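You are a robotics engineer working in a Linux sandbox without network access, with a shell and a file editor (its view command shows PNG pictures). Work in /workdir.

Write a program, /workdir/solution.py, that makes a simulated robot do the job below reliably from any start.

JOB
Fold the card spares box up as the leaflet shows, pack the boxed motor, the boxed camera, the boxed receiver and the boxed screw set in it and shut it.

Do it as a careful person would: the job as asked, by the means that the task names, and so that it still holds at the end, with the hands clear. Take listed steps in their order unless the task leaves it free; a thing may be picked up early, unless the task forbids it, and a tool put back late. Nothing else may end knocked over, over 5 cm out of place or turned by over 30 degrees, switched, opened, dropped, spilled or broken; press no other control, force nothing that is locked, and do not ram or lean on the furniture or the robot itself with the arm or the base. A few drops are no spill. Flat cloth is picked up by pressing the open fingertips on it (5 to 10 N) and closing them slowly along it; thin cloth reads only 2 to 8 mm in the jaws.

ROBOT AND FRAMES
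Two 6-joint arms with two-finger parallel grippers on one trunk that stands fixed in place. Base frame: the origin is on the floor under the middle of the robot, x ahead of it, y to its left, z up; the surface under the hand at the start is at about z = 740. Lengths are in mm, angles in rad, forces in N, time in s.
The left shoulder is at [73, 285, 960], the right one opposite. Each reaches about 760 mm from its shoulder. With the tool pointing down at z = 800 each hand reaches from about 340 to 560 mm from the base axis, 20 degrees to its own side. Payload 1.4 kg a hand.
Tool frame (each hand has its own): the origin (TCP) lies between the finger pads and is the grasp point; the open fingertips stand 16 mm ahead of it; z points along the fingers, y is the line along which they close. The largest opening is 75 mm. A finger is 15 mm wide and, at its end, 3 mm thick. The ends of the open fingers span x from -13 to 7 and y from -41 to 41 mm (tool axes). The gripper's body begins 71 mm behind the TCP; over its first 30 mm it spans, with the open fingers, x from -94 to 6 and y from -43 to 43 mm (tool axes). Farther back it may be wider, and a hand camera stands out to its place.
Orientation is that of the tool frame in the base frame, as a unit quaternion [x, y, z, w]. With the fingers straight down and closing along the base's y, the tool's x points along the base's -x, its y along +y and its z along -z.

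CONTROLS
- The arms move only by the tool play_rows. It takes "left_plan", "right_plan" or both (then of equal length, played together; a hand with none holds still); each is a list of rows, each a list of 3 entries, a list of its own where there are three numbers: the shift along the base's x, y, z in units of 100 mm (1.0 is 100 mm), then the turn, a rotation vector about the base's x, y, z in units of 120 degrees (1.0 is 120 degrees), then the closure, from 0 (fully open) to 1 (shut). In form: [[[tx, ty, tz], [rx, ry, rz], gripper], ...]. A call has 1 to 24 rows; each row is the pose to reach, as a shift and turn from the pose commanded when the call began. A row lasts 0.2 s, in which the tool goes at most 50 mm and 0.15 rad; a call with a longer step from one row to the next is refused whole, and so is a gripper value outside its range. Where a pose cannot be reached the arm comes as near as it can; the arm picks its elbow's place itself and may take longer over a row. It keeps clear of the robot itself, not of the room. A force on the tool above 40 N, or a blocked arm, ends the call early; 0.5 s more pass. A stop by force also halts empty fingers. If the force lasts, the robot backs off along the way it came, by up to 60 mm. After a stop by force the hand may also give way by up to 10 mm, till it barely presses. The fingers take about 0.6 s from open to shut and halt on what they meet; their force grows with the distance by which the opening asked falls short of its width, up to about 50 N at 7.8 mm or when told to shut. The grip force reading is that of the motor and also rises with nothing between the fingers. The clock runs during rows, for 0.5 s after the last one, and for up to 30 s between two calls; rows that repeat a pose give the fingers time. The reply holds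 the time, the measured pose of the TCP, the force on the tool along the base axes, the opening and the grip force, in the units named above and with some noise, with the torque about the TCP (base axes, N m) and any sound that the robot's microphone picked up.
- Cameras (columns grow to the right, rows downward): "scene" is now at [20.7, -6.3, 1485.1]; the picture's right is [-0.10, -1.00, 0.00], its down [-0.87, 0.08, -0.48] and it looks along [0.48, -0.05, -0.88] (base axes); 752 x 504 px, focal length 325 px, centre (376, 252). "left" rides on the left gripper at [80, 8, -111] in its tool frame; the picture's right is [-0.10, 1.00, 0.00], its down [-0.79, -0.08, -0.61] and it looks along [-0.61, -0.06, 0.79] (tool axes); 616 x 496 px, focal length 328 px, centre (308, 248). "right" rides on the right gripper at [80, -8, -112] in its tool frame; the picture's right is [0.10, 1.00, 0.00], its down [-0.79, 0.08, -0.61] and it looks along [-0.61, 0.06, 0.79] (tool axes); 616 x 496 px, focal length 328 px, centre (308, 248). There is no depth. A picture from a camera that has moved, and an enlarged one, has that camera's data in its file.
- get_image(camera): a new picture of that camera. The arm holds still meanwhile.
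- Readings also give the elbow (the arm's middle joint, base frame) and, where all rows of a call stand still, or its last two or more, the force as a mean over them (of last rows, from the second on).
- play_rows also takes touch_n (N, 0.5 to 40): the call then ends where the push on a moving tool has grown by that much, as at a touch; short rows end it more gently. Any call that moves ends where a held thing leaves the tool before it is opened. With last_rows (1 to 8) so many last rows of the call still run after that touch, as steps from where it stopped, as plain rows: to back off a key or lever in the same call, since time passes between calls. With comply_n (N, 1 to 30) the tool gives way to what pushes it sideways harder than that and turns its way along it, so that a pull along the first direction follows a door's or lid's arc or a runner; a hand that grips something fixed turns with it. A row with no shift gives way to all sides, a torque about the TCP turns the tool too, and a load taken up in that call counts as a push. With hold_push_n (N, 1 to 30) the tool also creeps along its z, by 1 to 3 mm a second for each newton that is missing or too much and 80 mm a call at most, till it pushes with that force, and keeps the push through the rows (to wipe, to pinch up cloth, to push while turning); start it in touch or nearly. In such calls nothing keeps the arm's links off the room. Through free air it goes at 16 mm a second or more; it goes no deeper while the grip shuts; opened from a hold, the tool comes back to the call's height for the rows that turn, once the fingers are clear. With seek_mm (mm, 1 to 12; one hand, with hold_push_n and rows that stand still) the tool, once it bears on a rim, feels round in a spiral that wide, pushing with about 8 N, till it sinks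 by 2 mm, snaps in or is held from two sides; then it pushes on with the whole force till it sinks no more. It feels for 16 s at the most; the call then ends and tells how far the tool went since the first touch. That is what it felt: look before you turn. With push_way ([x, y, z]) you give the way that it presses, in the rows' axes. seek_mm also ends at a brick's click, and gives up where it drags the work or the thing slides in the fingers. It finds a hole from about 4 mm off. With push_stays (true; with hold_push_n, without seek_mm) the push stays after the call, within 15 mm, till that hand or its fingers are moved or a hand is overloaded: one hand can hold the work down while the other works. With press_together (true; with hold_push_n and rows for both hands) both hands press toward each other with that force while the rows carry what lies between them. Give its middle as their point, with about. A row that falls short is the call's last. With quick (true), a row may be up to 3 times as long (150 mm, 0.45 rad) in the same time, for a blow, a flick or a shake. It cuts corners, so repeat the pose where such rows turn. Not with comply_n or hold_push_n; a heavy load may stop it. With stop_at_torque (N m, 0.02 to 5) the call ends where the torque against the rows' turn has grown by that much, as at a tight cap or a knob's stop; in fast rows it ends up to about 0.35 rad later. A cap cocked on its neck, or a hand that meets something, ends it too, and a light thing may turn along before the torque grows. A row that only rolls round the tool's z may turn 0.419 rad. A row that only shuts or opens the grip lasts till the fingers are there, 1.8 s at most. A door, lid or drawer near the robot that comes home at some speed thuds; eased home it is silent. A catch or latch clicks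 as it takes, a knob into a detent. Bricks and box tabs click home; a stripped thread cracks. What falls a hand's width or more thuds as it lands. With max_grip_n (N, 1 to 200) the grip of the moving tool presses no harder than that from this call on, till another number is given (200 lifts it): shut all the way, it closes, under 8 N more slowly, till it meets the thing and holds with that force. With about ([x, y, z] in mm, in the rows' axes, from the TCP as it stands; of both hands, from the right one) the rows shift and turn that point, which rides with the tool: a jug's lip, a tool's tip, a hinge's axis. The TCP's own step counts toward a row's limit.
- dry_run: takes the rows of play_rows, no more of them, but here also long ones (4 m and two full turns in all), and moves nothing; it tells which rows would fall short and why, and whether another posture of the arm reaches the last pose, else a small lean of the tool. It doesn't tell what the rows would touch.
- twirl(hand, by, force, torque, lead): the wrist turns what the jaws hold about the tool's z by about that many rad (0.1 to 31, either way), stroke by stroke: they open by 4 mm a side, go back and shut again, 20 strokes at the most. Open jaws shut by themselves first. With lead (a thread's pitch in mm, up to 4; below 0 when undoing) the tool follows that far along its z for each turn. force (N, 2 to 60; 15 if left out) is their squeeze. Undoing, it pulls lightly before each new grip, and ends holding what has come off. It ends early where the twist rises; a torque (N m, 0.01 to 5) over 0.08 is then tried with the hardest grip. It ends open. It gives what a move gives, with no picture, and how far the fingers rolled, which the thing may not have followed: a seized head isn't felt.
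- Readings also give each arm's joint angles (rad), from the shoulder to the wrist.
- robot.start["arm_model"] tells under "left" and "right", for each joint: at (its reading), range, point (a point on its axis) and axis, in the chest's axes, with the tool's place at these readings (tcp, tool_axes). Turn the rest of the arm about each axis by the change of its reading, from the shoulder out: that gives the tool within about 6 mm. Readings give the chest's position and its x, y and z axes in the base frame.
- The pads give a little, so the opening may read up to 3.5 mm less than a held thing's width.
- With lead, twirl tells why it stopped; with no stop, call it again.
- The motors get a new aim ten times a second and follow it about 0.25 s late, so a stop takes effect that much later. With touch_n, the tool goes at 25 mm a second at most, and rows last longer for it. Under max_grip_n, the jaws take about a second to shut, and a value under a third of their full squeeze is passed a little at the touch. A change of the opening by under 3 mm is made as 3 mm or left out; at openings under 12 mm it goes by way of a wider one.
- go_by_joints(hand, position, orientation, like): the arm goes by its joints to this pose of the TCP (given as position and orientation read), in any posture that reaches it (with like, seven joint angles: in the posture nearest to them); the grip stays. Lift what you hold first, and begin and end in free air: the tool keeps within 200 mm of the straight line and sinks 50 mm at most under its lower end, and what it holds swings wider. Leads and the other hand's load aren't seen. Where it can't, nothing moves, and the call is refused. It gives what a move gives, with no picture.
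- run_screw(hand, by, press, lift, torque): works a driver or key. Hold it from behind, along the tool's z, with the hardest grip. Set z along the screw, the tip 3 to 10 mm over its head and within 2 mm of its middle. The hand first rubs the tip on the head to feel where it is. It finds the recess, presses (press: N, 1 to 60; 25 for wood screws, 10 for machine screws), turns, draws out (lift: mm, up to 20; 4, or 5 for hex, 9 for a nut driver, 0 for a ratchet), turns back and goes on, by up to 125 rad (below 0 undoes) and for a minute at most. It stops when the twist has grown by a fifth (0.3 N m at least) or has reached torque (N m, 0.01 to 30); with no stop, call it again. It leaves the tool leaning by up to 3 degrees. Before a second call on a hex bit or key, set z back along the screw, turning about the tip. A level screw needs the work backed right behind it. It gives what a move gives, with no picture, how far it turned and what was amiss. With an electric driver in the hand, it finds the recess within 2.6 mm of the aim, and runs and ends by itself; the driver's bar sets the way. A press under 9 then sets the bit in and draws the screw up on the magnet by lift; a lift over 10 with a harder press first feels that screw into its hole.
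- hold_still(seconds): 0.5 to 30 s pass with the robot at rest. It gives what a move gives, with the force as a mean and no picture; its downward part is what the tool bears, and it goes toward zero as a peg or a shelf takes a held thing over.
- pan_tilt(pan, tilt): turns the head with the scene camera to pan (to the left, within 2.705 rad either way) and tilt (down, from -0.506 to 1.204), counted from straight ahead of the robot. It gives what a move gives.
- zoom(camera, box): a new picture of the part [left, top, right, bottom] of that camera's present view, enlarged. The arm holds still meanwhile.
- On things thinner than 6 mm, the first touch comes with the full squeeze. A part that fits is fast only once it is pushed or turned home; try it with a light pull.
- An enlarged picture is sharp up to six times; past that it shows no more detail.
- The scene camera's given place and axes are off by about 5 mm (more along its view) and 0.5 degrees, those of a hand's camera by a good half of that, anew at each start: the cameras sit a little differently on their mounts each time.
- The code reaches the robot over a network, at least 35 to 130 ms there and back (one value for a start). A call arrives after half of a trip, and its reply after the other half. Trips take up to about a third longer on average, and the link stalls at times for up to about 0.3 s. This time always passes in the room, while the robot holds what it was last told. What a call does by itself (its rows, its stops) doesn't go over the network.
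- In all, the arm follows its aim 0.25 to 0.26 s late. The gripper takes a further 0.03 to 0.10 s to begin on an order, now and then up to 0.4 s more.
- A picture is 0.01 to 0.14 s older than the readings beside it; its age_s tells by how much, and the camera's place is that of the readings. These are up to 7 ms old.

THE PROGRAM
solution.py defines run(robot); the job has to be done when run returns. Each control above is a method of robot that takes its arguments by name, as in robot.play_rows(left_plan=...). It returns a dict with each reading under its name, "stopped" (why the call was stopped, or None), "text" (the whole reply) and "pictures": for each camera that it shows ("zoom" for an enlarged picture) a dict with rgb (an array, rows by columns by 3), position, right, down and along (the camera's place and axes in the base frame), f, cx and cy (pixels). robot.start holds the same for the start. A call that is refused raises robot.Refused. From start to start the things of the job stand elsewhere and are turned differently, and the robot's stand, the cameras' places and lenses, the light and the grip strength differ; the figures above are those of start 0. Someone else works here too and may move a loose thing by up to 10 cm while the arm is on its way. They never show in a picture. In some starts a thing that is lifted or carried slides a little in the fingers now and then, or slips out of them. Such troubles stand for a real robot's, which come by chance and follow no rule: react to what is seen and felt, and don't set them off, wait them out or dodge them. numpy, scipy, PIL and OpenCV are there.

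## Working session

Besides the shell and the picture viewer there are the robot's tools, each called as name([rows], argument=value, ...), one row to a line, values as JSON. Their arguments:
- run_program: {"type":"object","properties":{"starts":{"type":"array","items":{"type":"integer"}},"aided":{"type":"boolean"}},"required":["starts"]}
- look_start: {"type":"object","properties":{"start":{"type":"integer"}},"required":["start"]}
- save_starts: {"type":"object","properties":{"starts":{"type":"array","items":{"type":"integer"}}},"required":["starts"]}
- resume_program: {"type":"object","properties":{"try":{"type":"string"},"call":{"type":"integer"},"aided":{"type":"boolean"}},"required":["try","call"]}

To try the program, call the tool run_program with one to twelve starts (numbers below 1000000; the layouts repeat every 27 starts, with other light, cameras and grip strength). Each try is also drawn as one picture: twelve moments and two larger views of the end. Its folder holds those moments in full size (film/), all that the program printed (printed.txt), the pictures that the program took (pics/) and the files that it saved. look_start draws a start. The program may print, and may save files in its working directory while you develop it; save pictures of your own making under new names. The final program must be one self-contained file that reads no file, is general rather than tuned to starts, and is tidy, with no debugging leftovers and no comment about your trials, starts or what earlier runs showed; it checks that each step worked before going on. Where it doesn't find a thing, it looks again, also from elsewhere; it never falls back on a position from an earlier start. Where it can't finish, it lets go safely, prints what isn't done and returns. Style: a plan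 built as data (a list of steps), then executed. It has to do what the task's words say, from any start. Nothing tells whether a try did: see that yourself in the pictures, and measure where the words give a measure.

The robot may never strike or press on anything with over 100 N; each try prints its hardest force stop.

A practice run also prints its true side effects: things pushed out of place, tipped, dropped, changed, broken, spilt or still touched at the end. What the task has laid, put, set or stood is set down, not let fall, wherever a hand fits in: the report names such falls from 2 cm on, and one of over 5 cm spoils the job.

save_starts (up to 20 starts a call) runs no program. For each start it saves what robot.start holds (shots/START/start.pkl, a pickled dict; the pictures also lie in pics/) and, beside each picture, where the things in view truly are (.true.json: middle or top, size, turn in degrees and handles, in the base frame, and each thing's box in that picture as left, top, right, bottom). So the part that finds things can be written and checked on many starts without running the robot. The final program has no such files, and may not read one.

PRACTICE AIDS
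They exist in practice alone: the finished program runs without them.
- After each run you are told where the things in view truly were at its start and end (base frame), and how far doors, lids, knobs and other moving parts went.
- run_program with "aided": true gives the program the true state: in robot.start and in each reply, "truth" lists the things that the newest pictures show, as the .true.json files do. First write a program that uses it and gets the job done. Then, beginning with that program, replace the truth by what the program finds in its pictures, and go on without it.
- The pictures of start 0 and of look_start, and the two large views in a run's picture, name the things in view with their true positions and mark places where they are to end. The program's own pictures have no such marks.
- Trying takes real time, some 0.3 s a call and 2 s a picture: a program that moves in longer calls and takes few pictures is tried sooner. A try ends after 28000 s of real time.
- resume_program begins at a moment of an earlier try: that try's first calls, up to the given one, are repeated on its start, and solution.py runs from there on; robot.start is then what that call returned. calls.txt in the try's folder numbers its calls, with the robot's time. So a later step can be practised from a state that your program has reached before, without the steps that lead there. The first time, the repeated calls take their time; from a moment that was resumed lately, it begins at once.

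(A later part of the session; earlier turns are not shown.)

```bash
cd /workdir && ls -la && wc -l src/*.py dev/*.py
```

```text
total 132
drwxr-xr-x  9 agent agent  4096 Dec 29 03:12 .
drwxr-xr-x 22 root  root   4096 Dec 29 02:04 ..
drwxr-xr-x  2 agent agent  4096 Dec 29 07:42 dev
drwxr-xr-x 11 agent agent  4096 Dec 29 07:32 keep
drwxr-xr-x  2 agent agent  4096 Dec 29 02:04 pics
drwxr-xr-x 82 agent agent  4096 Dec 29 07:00 runs
drwxr-xr-x 29 agent agent  4096 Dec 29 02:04 shots
-rw-r--r--  1 agent agent 76902 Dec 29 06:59 solution.py
drwxr-xr-x  2 agent agent  4096 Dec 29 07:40 src
drwxr-xr-x  3 agent agent  4096 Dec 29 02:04 start0
    66 src/10_math.py
   286 src/20_arm.py
   111 src/25_box.py
   158 src/30_vision.py
   180 src/35_track.py
    94 src/40_calib.py
   391 src/50_fold.py
   290 src/55_lid.py
   106 src/70_plan.py
    53 dev/a1.py
    26 dev/a2.py
    27 dev/a3.py
    16 dev/a4.py
    15 dev/a5.py
    10 dev/a6.py
    57 dev/dbg.py
    20 dev/ds.py
    14 dev/e1.py
    33 dev/e2.py
     2 dev/e3.py
     2 dev/e4.py
    20 dev/kin.py
   117 dev/lib.py
    21 dev/m.py
    26 dev/off.py
    17 dev/p.py
    59 dev/plan.py
    44 dev/scan.py
   125 dev/smoke.py
    15 dev/tr.py
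    42 dev/util.py
    30 dev/v.py
    35 dev/v1.py
     8 dev/v2.py
    60 dev/x.py
  2576 total
# NOTES (dev only)
Leaflet: 1 flat, 2 sides up, 3 four ears in, 4 front wall up, 5 roll inner wall over (tabs in slots), 6 back wall+lid up, 7 wings+tuck in, 8 lid shut (wings inside sides, tuck inside front wall).
Box frame: u front->back (angle = yaw+90deg), v left, origin base middle. table z=740, card ~2.6-3 thick, hinge z~741.4
 hinges: sides v=+-96.5 (to 142, u +-73.5); front u=-76.5; walltop u=-121.7; inner u=-128.6 (to -172.5, tabs to -175.3 at v 37..70; half w 94.3->91.3)
 ears hinge u=+-73.2, v 100.2..140.5; front to u=-132.6 (chamfer -112.5/130.5), back to 126 (chamfer 107/131)
 back u=76.5 (half w 97.3); lid hinge u=122.7; tuck hinge u=265.3 (half 87.3 -> 76 at 303); wings hinge v=91.5, to 129.8 (u 169..245)
 slots u -73..-68.3, v 35..72
Layouts: box x 328..478, y 50..204, yaw -64..-121; tray 200x200x10 (floor z 744) ~280 to the right of box. motor 44x44x30 black, camera 52x38x28 orange, receiver 54x34x20 blue, screws 48x34x22 green. orange cloth behind tray, leaflet behind the blank, white bin at left.
truth lists only 16 things. run_program output is long (~2k tokens/start). dev/util.py: load/proj/rect helpers.
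Kinematics exact (dev/lib.py fk/ik): base (60,+-300), shoulder +20 at z960, upper 264, forearm (245,60), wrist 74, tool z166.3 x44.
Dev: dev/mk.sh exp.py concatenates dev/lib.py + experiment into solution.py
Gripper: wedge fingers, straight edge on camera side (+x), flare to -x and outward y; camera = 22mm cube on a stalk. dev/m.py RUN|last cols width [names] -> pics/m.png montage. pics/ numbering != call numbers (match by order).
get_image replies hold no readings. 3 starts x (110 calls, 53 pics) = 3 min.
CALIB (dev/a1.py PnP on blank outline OUT in dev/util.py (good to 0.2mm; wing curve needs +1.5), dev/a2.py): true arm = wrist joint offsets (up to 7 deg) + base offset (up to 35mm, ~1deg) + wrist gravity flex 0.55deg/Nm + cam mount(2mm,.2deg); residual 0.7mm rms (backlash ~0.3deg). Scene cam error up to 18mm at table. Tracking lag (stiction) +-8..14mm.
Joint dead band (lag by direction): j0 .4deg, j1 1.7, j2 .9, wrist .9 -> feedforward in joint space. force reading is NOT useful to recover cmd.
Real code in parts: src/10_math.py 20_arm.py 30_vision.py ... ; dev/b.sh EXP builds solution.py = src/* + dev/dbg.py + EXP
src 10..40 work: find_blank + calibrate (8 views/hand, 37 calls), feedforward tracking 1-2mm; settle() overshoots (not needed so far).
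Experiments: def experiment(rig, st); dbg() -> out.txt (dev/o prints); mark(rig,tag,**extra) saves state; dev/b.sh EXP RUN TAG embeds state for resume_program. SPY.show() prints truth angles after a picture. 006_start1 call 37 = 'cal'.
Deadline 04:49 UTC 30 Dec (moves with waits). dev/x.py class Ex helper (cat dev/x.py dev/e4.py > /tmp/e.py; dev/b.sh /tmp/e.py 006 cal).
PHYSICS: flap lifted by friction with UPRIGHT finger (tilt 0 or -10), pressed 10mm beyond edge (~4N); tilt>=8deg outward rides over. Tip on card reads w=3.6, on table 0.7. Hold-down cmd w=-12 gives 8N. Wrist is soft (~0.5N/mm). White tub at left: left forearm hits it at 65deg outward tilt.
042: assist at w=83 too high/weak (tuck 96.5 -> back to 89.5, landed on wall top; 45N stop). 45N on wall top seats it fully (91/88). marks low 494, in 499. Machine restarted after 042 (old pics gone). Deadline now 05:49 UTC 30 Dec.
043: passive shoehorn (R tip inside wall, lean 24) gets tuck(90) in (sticks a while), lid 92, NO click, springs open => no latch; hold must come from tuck spring (set ~55, max ~108) (+friction). Wing rear edges on ears hold B. Don't pre-bend lid crease (B must rise first). Replay of 470 calls takes ~20 min real.
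PLAN C: tuck prefold only 108; close: L hook to total 148, R fingertip on tuck face r24, L moves to rear edge (r17) presses 12N, R pushes tuck to 103 + down (position feedback), R presses home, hold 20 s.
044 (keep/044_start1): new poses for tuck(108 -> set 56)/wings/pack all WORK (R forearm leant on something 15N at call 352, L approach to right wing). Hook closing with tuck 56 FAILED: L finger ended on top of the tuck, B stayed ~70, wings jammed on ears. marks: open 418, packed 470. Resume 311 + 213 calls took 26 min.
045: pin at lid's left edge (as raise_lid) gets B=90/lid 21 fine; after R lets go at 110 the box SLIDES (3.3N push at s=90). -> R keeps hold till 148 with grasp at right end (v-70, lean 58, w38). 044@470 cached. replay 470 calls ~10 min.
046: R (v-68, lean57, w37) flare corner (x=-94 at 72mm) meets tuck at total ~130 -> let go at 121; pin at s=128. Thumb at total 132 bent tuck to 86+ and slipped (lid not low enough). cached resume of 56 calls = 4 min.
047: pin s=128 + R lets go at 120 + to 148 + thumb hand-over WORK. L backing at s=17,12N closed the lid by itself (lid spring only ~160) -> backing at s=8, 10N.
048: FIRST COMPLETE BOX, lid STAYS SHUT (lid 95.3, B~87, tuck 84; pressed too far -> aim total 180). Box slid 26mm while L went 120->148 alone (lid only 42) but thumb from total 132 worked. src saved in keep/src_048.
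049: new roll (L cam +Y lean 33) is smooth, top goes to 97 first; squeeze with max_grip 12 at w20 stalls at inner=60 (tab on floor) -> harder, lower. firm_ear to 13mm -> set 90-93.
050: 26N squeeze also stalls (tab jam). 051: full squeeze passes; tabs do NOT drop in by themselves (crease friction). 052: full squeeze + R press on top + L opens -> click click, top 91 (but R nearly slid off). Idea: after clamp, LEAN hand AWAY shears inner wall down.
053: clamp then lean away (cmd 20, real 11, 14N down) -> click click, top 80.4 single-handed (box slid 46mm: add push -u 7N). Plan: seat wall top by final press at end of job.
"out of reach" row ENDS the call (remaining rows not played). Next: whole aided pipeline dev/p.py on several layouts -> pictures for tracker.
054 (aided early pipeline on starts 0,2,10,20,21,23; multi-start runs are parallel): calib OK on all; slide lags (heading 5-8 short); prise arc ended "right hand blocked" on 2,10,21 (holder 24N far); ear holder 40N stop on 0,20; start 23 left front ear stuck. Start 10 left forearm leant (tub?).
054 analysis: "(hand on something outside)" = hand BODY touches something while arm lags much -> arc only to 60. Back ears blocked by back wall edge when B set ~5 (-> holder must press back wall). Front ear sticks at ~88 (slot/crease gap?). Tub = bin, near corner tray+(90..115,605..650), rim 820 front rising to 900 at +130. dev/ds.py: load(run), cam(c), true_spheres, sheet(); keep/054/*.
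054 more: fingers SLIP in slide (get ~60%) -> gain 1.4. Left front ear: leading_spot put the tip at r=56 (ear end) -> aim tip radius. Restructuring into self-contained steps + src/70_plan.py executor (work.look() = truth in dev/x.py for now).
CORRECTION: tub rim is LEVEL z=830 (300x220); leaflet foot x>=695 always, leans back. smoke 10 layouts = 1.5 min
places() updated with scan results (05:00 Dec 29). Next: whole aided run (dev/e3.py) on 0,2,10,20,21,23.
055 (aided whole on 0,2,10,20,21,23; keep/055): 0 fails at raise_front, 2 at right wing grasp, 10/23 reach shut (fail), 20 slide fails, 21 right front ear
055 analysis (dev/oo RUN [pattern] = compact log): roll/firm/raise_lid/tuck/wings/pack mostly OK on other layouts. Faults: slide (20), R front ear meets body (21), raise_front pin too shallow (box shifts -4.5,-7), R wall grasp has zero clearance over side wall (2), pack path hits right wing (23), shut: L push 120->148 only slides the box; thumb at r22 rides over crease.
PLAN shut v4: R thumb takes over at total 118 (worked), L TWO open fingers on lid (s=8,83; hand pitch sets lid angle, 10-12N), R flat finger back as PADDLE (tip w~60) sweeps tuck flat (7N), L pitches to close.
```

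```bash
cd /workdir && cat src/10_math.py src/20_arm.py
```

```text
import re
from collections import namedtuple

import cv2
import numpy as np
from scipy.ndimage import map_coordinates
from scipy.optimize import least_squares
from scipy.spatial.transform import Rotation

# ---------------------------------------------------------------- geometry

X, Y, Z = np.eye(3)
rad, deg = np.radians, np.degrees
TABLE = 740.0


class Failed(Exception):
    """A step could not be done."""


class Stopped(Failed):
    """The robot ended a move early."""


def vec(*values):
    return np.array(values, float)


def norm(v):
    return float(np.linalg.norm(v))


def unit(v):
    return np.asarray(v, float) / max(norm(v), 1e-9)


def expm(v):
    return cv2.Rodrigues(np.asarray(v, float))[0]


def logm(R):
    return Rotation.from_matrix(R).as_rotvec()


def rx(a):
    return expm(X * a)


def ry(a):
    return expm(Y * a)


def rz(a):
    return expm(Z * a)


def frame(z, x):
    """Tool orientation with the fingers along z and the camera side toward x."""
    z = unit(z)
    x = unit(np.asarray(x, float) - z * np.dot(x, z))
    return np.column_stack([x, np.cross(z, x), z])


DOWN = frame(-Z, -X)


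# ---------------------------------------------------------------- arms

HANDS = ("left", "right")
SIDE = {"left": 1.0, "right": -1.0}
OTHER = {"left": "right", "right": "left"}
JOINT_LOW = vec(-2.583, -1.536, 0.42, -1.536, 0.035, -2.059)
JOINT_HIGH = vec(3.019, 2.059, 3.054, 1.536, 3.107, 2.059)
TOOL_AT_ZERO = np.array([[0.0, 0, 1], [0, 1, 0], [-1, 0, 0]])
WRIST_TO_TCP = vec(44, 0, 166.3)
TCP_TO_TIP = vec(0, 0, 16)
FULL_OPENING = 75.0
JOINT_GIVE = 1e-3 / vec(80, 80, 80, 12, 12, 10)
MOST_GIVE = 122.0
WRIST_FLEX = vec(0, 0, 0, 0.11, 0.11, 0)
NO_PUSH = np.zeros(3)
BALL = np.array([unit(np.subtract(corner, 1)) for corner in np.ndindex(3, 3, 3)])


def chain(hand, q):
    """TCP position and orientation, and each joint's point and axis."""
    s = -SIDE[hand]
    base = vec(60, 300 * SIDE[hand], 960)
    R0 = rz(s * q[0])
    R1 = R0 @ ry(q[1])
    R2 = R1 @ ry(q[2] - np.pi / 2)
    R3 = R2 @ ry(q[3])
    R4 = R3 @ rz(-s * (q[4] - np.pi / 2))
    R = R4 @ rx(s * q[5]) @ TOOL_AT_ZERO
    shoulder = base + 20 * R0[:, 0]
    elbow = shoulder + 264 * R1[:, 2]
    forearm = elbow + R2 @ vec(245, 0, 60)
    wrist = forearm + 74 * R3[:, 0]
    points = np.array([base, shoulder, elbow, forearm, wrist, wrist])
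    axes = np.array([s * Z, R0[:, 1], R0[:, 1], R0[:, 1], -s * R3[:, 2], s * R4[:, 0]])
    return wrist + R @ WRIST_TO_TCP, R, points, axes


def inverse(hand, p, R):
    """Joint angles for a TCP pose; beyond reach the elbow comes out straight."""
    s = -SIDE[hand]
    w = p - R @ WRIST_TO_TCP - vec(60, 300 * SIDE[hand], 960)
    yaw = np.arctan2(w[1], w[0])
    M = rz(-yaw) @ R @ TOOL_AT_ZERO.T
    pitch, swing = np.arctan2(-M[2, 0], M[0, 0]), np.arcsin(np.clip(M[1, 0], -1, 1))
    M = rz(-swing) @ ry(-pitch) @ M
    out, up = np.hypot(w[0], w[1]) - 20 - 74 * np.cos(pitch), w[2] + 74 * np.sin(pitch)
    a, b, d = 264.0, np.hypot(245, 60), np.hypot(out, up)
    q1 = np.arctan2(out, up) - np.arccos(np.clip((a * a + d * d - b * b) / (2 * a * d), -1, 1))
    q2 = np.pi - np.arccos(np.clip((a * a + b * b - d * d) / (2 * a * b), -1, 1)) + np.arctan2(60, 245)
    return vec(s * yaw, q1, q2, pitch - q1 - q2 + np.pi / 2, np.pi / 2 - s * swing,
               s * np.arctan2(M[2, 1], M[1, 1]))


def slack(q):
    """How far the nearest joint is from its end, in rad."""
    return float(np.minimum(q - JOINT_LOW, JOINT_HIGH - q).min())


class Arm:
    """One arm: where its fingertips truly are, and how its joints trail their aim.

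    error holds joint offsets (6), base turn (3) and shift (3), camera turn (3)
    and shift (3), and the wrist's droop under its own weight.
    """

    ERROR_MEAN = np.r_[np.zeros(18), rad(0.55)]
    ERROR_SPREAD = np.r_[rad([0.2, 0.5, 0.6, 5, 3, 3]), rad([0.7, 0.7, 1.0]), 25, 15, 6,
                         rad([0.3] * 3), 2.5, 2.5, 3, rad(0.15)]

    def __init__(self, hand, start):
        self.hand = hand
        self.base = vec(60, 300 * SIDE[hand], 900)
        self.error = self.ERROR_MEAN.copy()
        self.read(start)
        p, R = chain(hand, self.q)[:2]
        self.aim = (p, R)
        self.goal, self.strained, self.push = self.q.copy(), self.q.copy(), NO_PUSH
        self.opening = float(start[hand + "_width"])
        self.way, self.astray = np.zeros(6), False
        self.band = rad([0.35, 1.6, 0.85, 0.9, 0.9, 0.9])
        self.bias = np.zeros(6)
        lens = Camera.of(start["pictures"][hand])
        self.mount = (R.T @ (lens.p - p), R.T @ lens.R)

    def read(self, reply):
        q = np.delete(np.array(reply[self.hand + "_joint angles"], float), 2)
        p, _, points, axes = chain(self.hand, q)
        jacobian = np.cross(axes, p - points).T
        miss = np.array(reply[self.hand + "_position"]) - p
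        self.q = q + jacobian.T @ np.linalg.solve(jacobian @ jacobian.T + 1e4 * np.eye(3), miss)
        self.width, self.grip = float(reply[self.hand + "_width"]), float(reply[self.hand + "_finger_force"])
        self.force = np.array(reply[self.hand + "_force"], float)

    def offsets(self, q, error):
        _, R, points, axes = chain(self.hand, q)
        hand_mass = points[4] + 59 * R[:, 2]
        link_mass = (points[3] + points[4]) / 2
        droop = np.zeros(6)
        droop[3] = np.cross(hand_mass - points[3] + 0.45 * (link_mass - points[3]), -Z) @ axes[3]
        droop[4] = np.cross(hand_mass - points[4], -Z) @ axes[4]
        return error[:6] + error[18] * 0.00981 * droop

    def pose(self, q=None, error=None):
        """True pose of the point midway between the fingertips."""
        q = self.q + WRIST_FLEX * (self.q - self.strained) if q is None else q
        error = self.error if error is None else error
        p, R = chain(self.hand, q + self.offsets(q, error))[:2]
        lean = expm(error[6:9])
        return self.base + lean @ (p + R @ TCP_TO_TIP - self.base) + error[9:12], lean @ R

    def joints(self, tip, R):
        """Joint readings at which the fingertips truly have this pose."""
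        lean = expm(self.error[6:9]).T
        p = self.base + lean @ (tip - R @ TCP_TO_TIP - self.error[9:12] - self.base)
        q = inverse(self.hand, p, lean @ R)
        return q - self.offsets(q, self.error)

    def lens(self, q=None, error=None):
        """True pose of the hand camera."""
        error = self.error if error is None else error
        tip, R = self.pose(q, error)
        return tip + R @ (self.mount[0] + error[15:18] - TCP_TO_TIP), R @ expm(error[12:15]) @ self.mount[1]

    def hulls(self):
        """Clouds of points whose hulls cover the hand and the links."""
        tip, R = self.pose()
        _, _, points, axes = chain(self.hand, self.q + self.offsets(self.q, self.error))
        points = self.base + (points - self.base) @ expm(self.error[6:9]).T + self.error[9:12]
        shoulder, elbow, forearm, wrist = points[1:5]
        jaws = [(x, y * min(46, self.width / 2 + 4 + 0.26 * z), -z) for z, flare in ((0, 7), (54, 58), (72, 95), (112, 95))
                for x in (-flare, 8) for y in (-1, 1)]
        bulge = 62 * unit(np.cross(forearm - elbow, axes[1]))
        rods = [(tip + R @ vec(-44, 0, -100), wrist, 42), (tip + R @ vec(0, 0, -133), tip + R @ vec(85, 0, -131), 22),
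                (wrist, wrist + 64 * SIDE[self.hand] * axes[4], 44), (wrist, forearm, 48), (forearm, elbow + bulge, 46),
                (elbow, shoulder, 58)]
        return [tip + np.array(jaws) @ R.T] + [np.r_[a + radius * BALL, b + radius * BALL] for a, b, radius in rods]

    def lead(self, q, push):
        """The aim that draws the joints to q against their friction, the fingertips pushing with that force."""
        self.goal, self.push = q, push
        p, R, points, axes = chain(self.hand, q)
        levers = np.cross(axes, p + R @ TCP_TO_TIP - points)
        give = JOINT_GIVE * (1 + WRIST_FLEX) * (levers @ push)
        q = q + give * MOST_GIVE / max(MOST_GIVE, norm(give @ levers))
        self.way = np.clip(self.way + (q - self.strained) / rad(0.12), -1, 1)
        self.strained = q
        aim = np.clip(q + self.way * self.band + self.bias, JOINT_LOW - 0.05 * np.eye(6)[2] + 0.02, JOINT_HIGH - 0.02)
        return chain(self.hand, aim)[:2]

    def row(self, p, R, opening):
        """The row that takes the aim to this pose."""
        return [((p - self.aim[0]) / 100).tolist(), (logm(R @ self.aim[1].T) / rad(120)).tolist(),
                float(np.clip(1 - opening / FULL_OPENING, 0, 1))]

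    def halt(self):
        """A call was stopped, and the robot has taken the measured pose for its aim."""
        self.aim, self.way, self.push = chain(self.hand, self.q)[:2], np.zeros(6), NO_PUSH
        self.goal = self.strained = self.q.copy()
        self.astray = True

    def learn(self):
        """After a move through free air, adapt to what each joint fell short by."""
        short = np.clip(self.goal - self.q, -rad(1), rad(1)) * (np.abs(self.way) > 0.99)
        self.band = np.clip(self.band + 0.2 * short * self.way, rad(0.1), rad(2.5))
        self.bias += 0.15 * short


class Rig:
    """Both arms and the cameras, in true coordinates."""

    def __init__(self, robot):
        self.robot = robot
        self.arm = {hand: Arm(hand, robot.start) for hand in HANDS}
        self.scene = Camera.of(robot.start["pictures"]["scene"])
        self.heard = []

    def note(self, reply):
        for arm in self.arm.values():
            arm.read(reply)
        self.heard += re.findall(r"\w+", reply.get("heard") or "")
        return reply

    def send(self, rows, **options):
        """Play rows of (joint angles, opening, push) for one or both hands."""
        aims = {hand: [(*self.arm[hand].lead(q, push), opening, push) for q, opening, push in rows[hand]]
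                for hand in rows}
        last = {hand: (*self.arm[hand].aim, self.arm[hand].opening, NO_PUSH) for hand in rows}
        aims = subdivide(last, aims, 49.0, 0.148)
        played, total, misses = 0, len(next(iter(aims.values()))), 0
        while played < total:
            count = min(24, total - played)
            plans = {hand + "_plan": [self.arm[hand].row(*aim[:3]) for aim in aims[hand][played:played + count]]
                     for hand in rows}
            reply = self.note(self.robot.play_rows(**plans, **options))
            short = re.search(r"(\w+) hand out of reach.*?row (\d+)", reply["text"])
            played += int(short.group(2)) if short else count
            for hand in rows:
                *self.arm[hand].aim, self.arm[hand].opening = aims[hand][played - 1][:3]
            if short:
                self.arm[short.group(1)].astray, misses = True, misses + 1
            if reply["stopped"] or misses > 8:
                for arm in self.arm.values():
                    arm.halt()
                raise Stopped(reply["stopped"] or "a pose was out of reach")

    def wait(self, seconds):
        self.note(self.robot.hold_still(seconds=seconds))

    def recover_aim(self, hand):
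        """Rows count from the robot's aim; where that is in doubt, set it outright."""
        arm = self.arm[hand]
        try:
            self.note(self.robot.go_by_joints(hand=hand, position=arm.aim[0].tolist(), like=np.insert(arm.q, 2, 0).tolist(),
                                              orientation=Rotation.from_matrix(arm.aim[1]).as_quat().tolist()))
            arm.astray = False
        except self.robot.Refused:
            pass

    def goal(self, hand):
        arm = self.arm[hand]
        return (*arm.pose(arm.goal), arm.opening, arm.push)

    def move(self, paths, speed=150.0, rest=0, **options):
        """Lead the fingertips through (point, orientation, opening, push); None keeps the value before."""
        dense = subdivide({hand: self.goal(hand) for hand in paths}, paths, speed * 0.2, min(0.11, speed / 500))
        rows = {hand: [(self.arm[hand].joints(p, R), *more) for p, R, *more in dense[hand]] for hand in paths}
        self.send({hand: r + r[-1:] * rest for hand, r in rows.items()}, **options)

    def travel(self, goals, speed=200.0):
        """Go straight to poses in free air, turning each wrist the way its joints allow."""
        paths = {}
        for hand, (p, R, opening, *_) in goals.items():
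            arm = self.arm[hand]
            p0, q0, q1 = self.goal(hand)[0], arm.goal, arm.joints(p, R)
            paths[hand] = [(p0 + t * (p - p0), arm.pose(q0 + t * (q1 - q0))[1], opening)
                           for t in (0.2, 0.4, 0.6, 0.8, 0.94, 0.985, 1)]
        self.move(paths, speed)
        for hand, (p, *_) in goals.items():
            if not self.arm[hand].astray:
                self.arm[hand].learn()
            elif p[2] > TABLE + 150:
                self.recover_aim(hand)

    def make_up(self, hand, most):
        """The push that should take the fingertips the rest of the way to their goal; at most so much more."""
        arm = self.arm[hand]
        p, R, points, axes = chain(hand, arm.goal)
        levers = np.cross(axes, p + R @ TCP_TO_TIP - points)
        more = 0.7 * np.linalg.solve(levers.T @ (JOINT_GIVE[:, None] * levers), self.goal(hand)[0] - arm.pose()[0])
        return arm.push + more * min(1.0, most / max(norm(more), 1e-9))

    def look(self, hand):
        """A picture of a hand camera, with that camera's true pose."""
        picture = self.robot.get_image(camera=hand)["pictures"][hand]
        return Camera.of(picture).placed(*self.arm[hand].lens())

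    def overview(self, points):
        """An enlarged picture of the scene camera that holds these points."""
        height, width = self.scene.rgb.shape[:2]
        pixels = self.scene.project(np.asarray(points, float))
        size = vec(width, height)
        half = size * min(0.5, max(np.max(np.ptp(pixels, axis=0) / size) / 2, 1 / 12))
        middle = np.clip((pixels.min(0) + pixels.max(0)) / 2, half, size - half)
        box = [int(round(v)) for v in np.r_[middle - half, middle + half]]
        picture = self.robot.zoom(camera="scene", box=box)["pictures"]["zoom"]
        return Camera.of(picture).placed(self.scene.p, self.scene.R)


def subdivide(start, paths, shift, turn):
    """Fill in equally long lists of poses so that no step exceeds shift and turn."""
    dense = {hand: [] for hand in paths}
    for poses in zip(*paths.values()):
        end = {hand: tuple(old if new is None else new for new, old in zip((*pose, NO_PUSH), start[hand]))
               for hand, pose in zip(paths, poses)}
        steps = {hand: (end[hand][0] - start[hand][0], logm(end[hand][1] @ start[hand][1].T),
                        end[hand][3] - start[hand][3]) for hand in paths}
        count = max(1, *(int(np.ceil(max(norm(d) / shift, norm(w) / turn, norm(f) / shift)))
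                         for d, w, f in steps.values()))
        for hand, (d, w, f) in steps.items():
            p, R, opening, push = start[hand]
            dense[hand] += [(p + t * d, expm(t * w) @ R, opening + t * (end[hand][2] - opening), push + t * f)
                            for t in np.arange(1, count + 1) / count]
        start = end
    return dense
```

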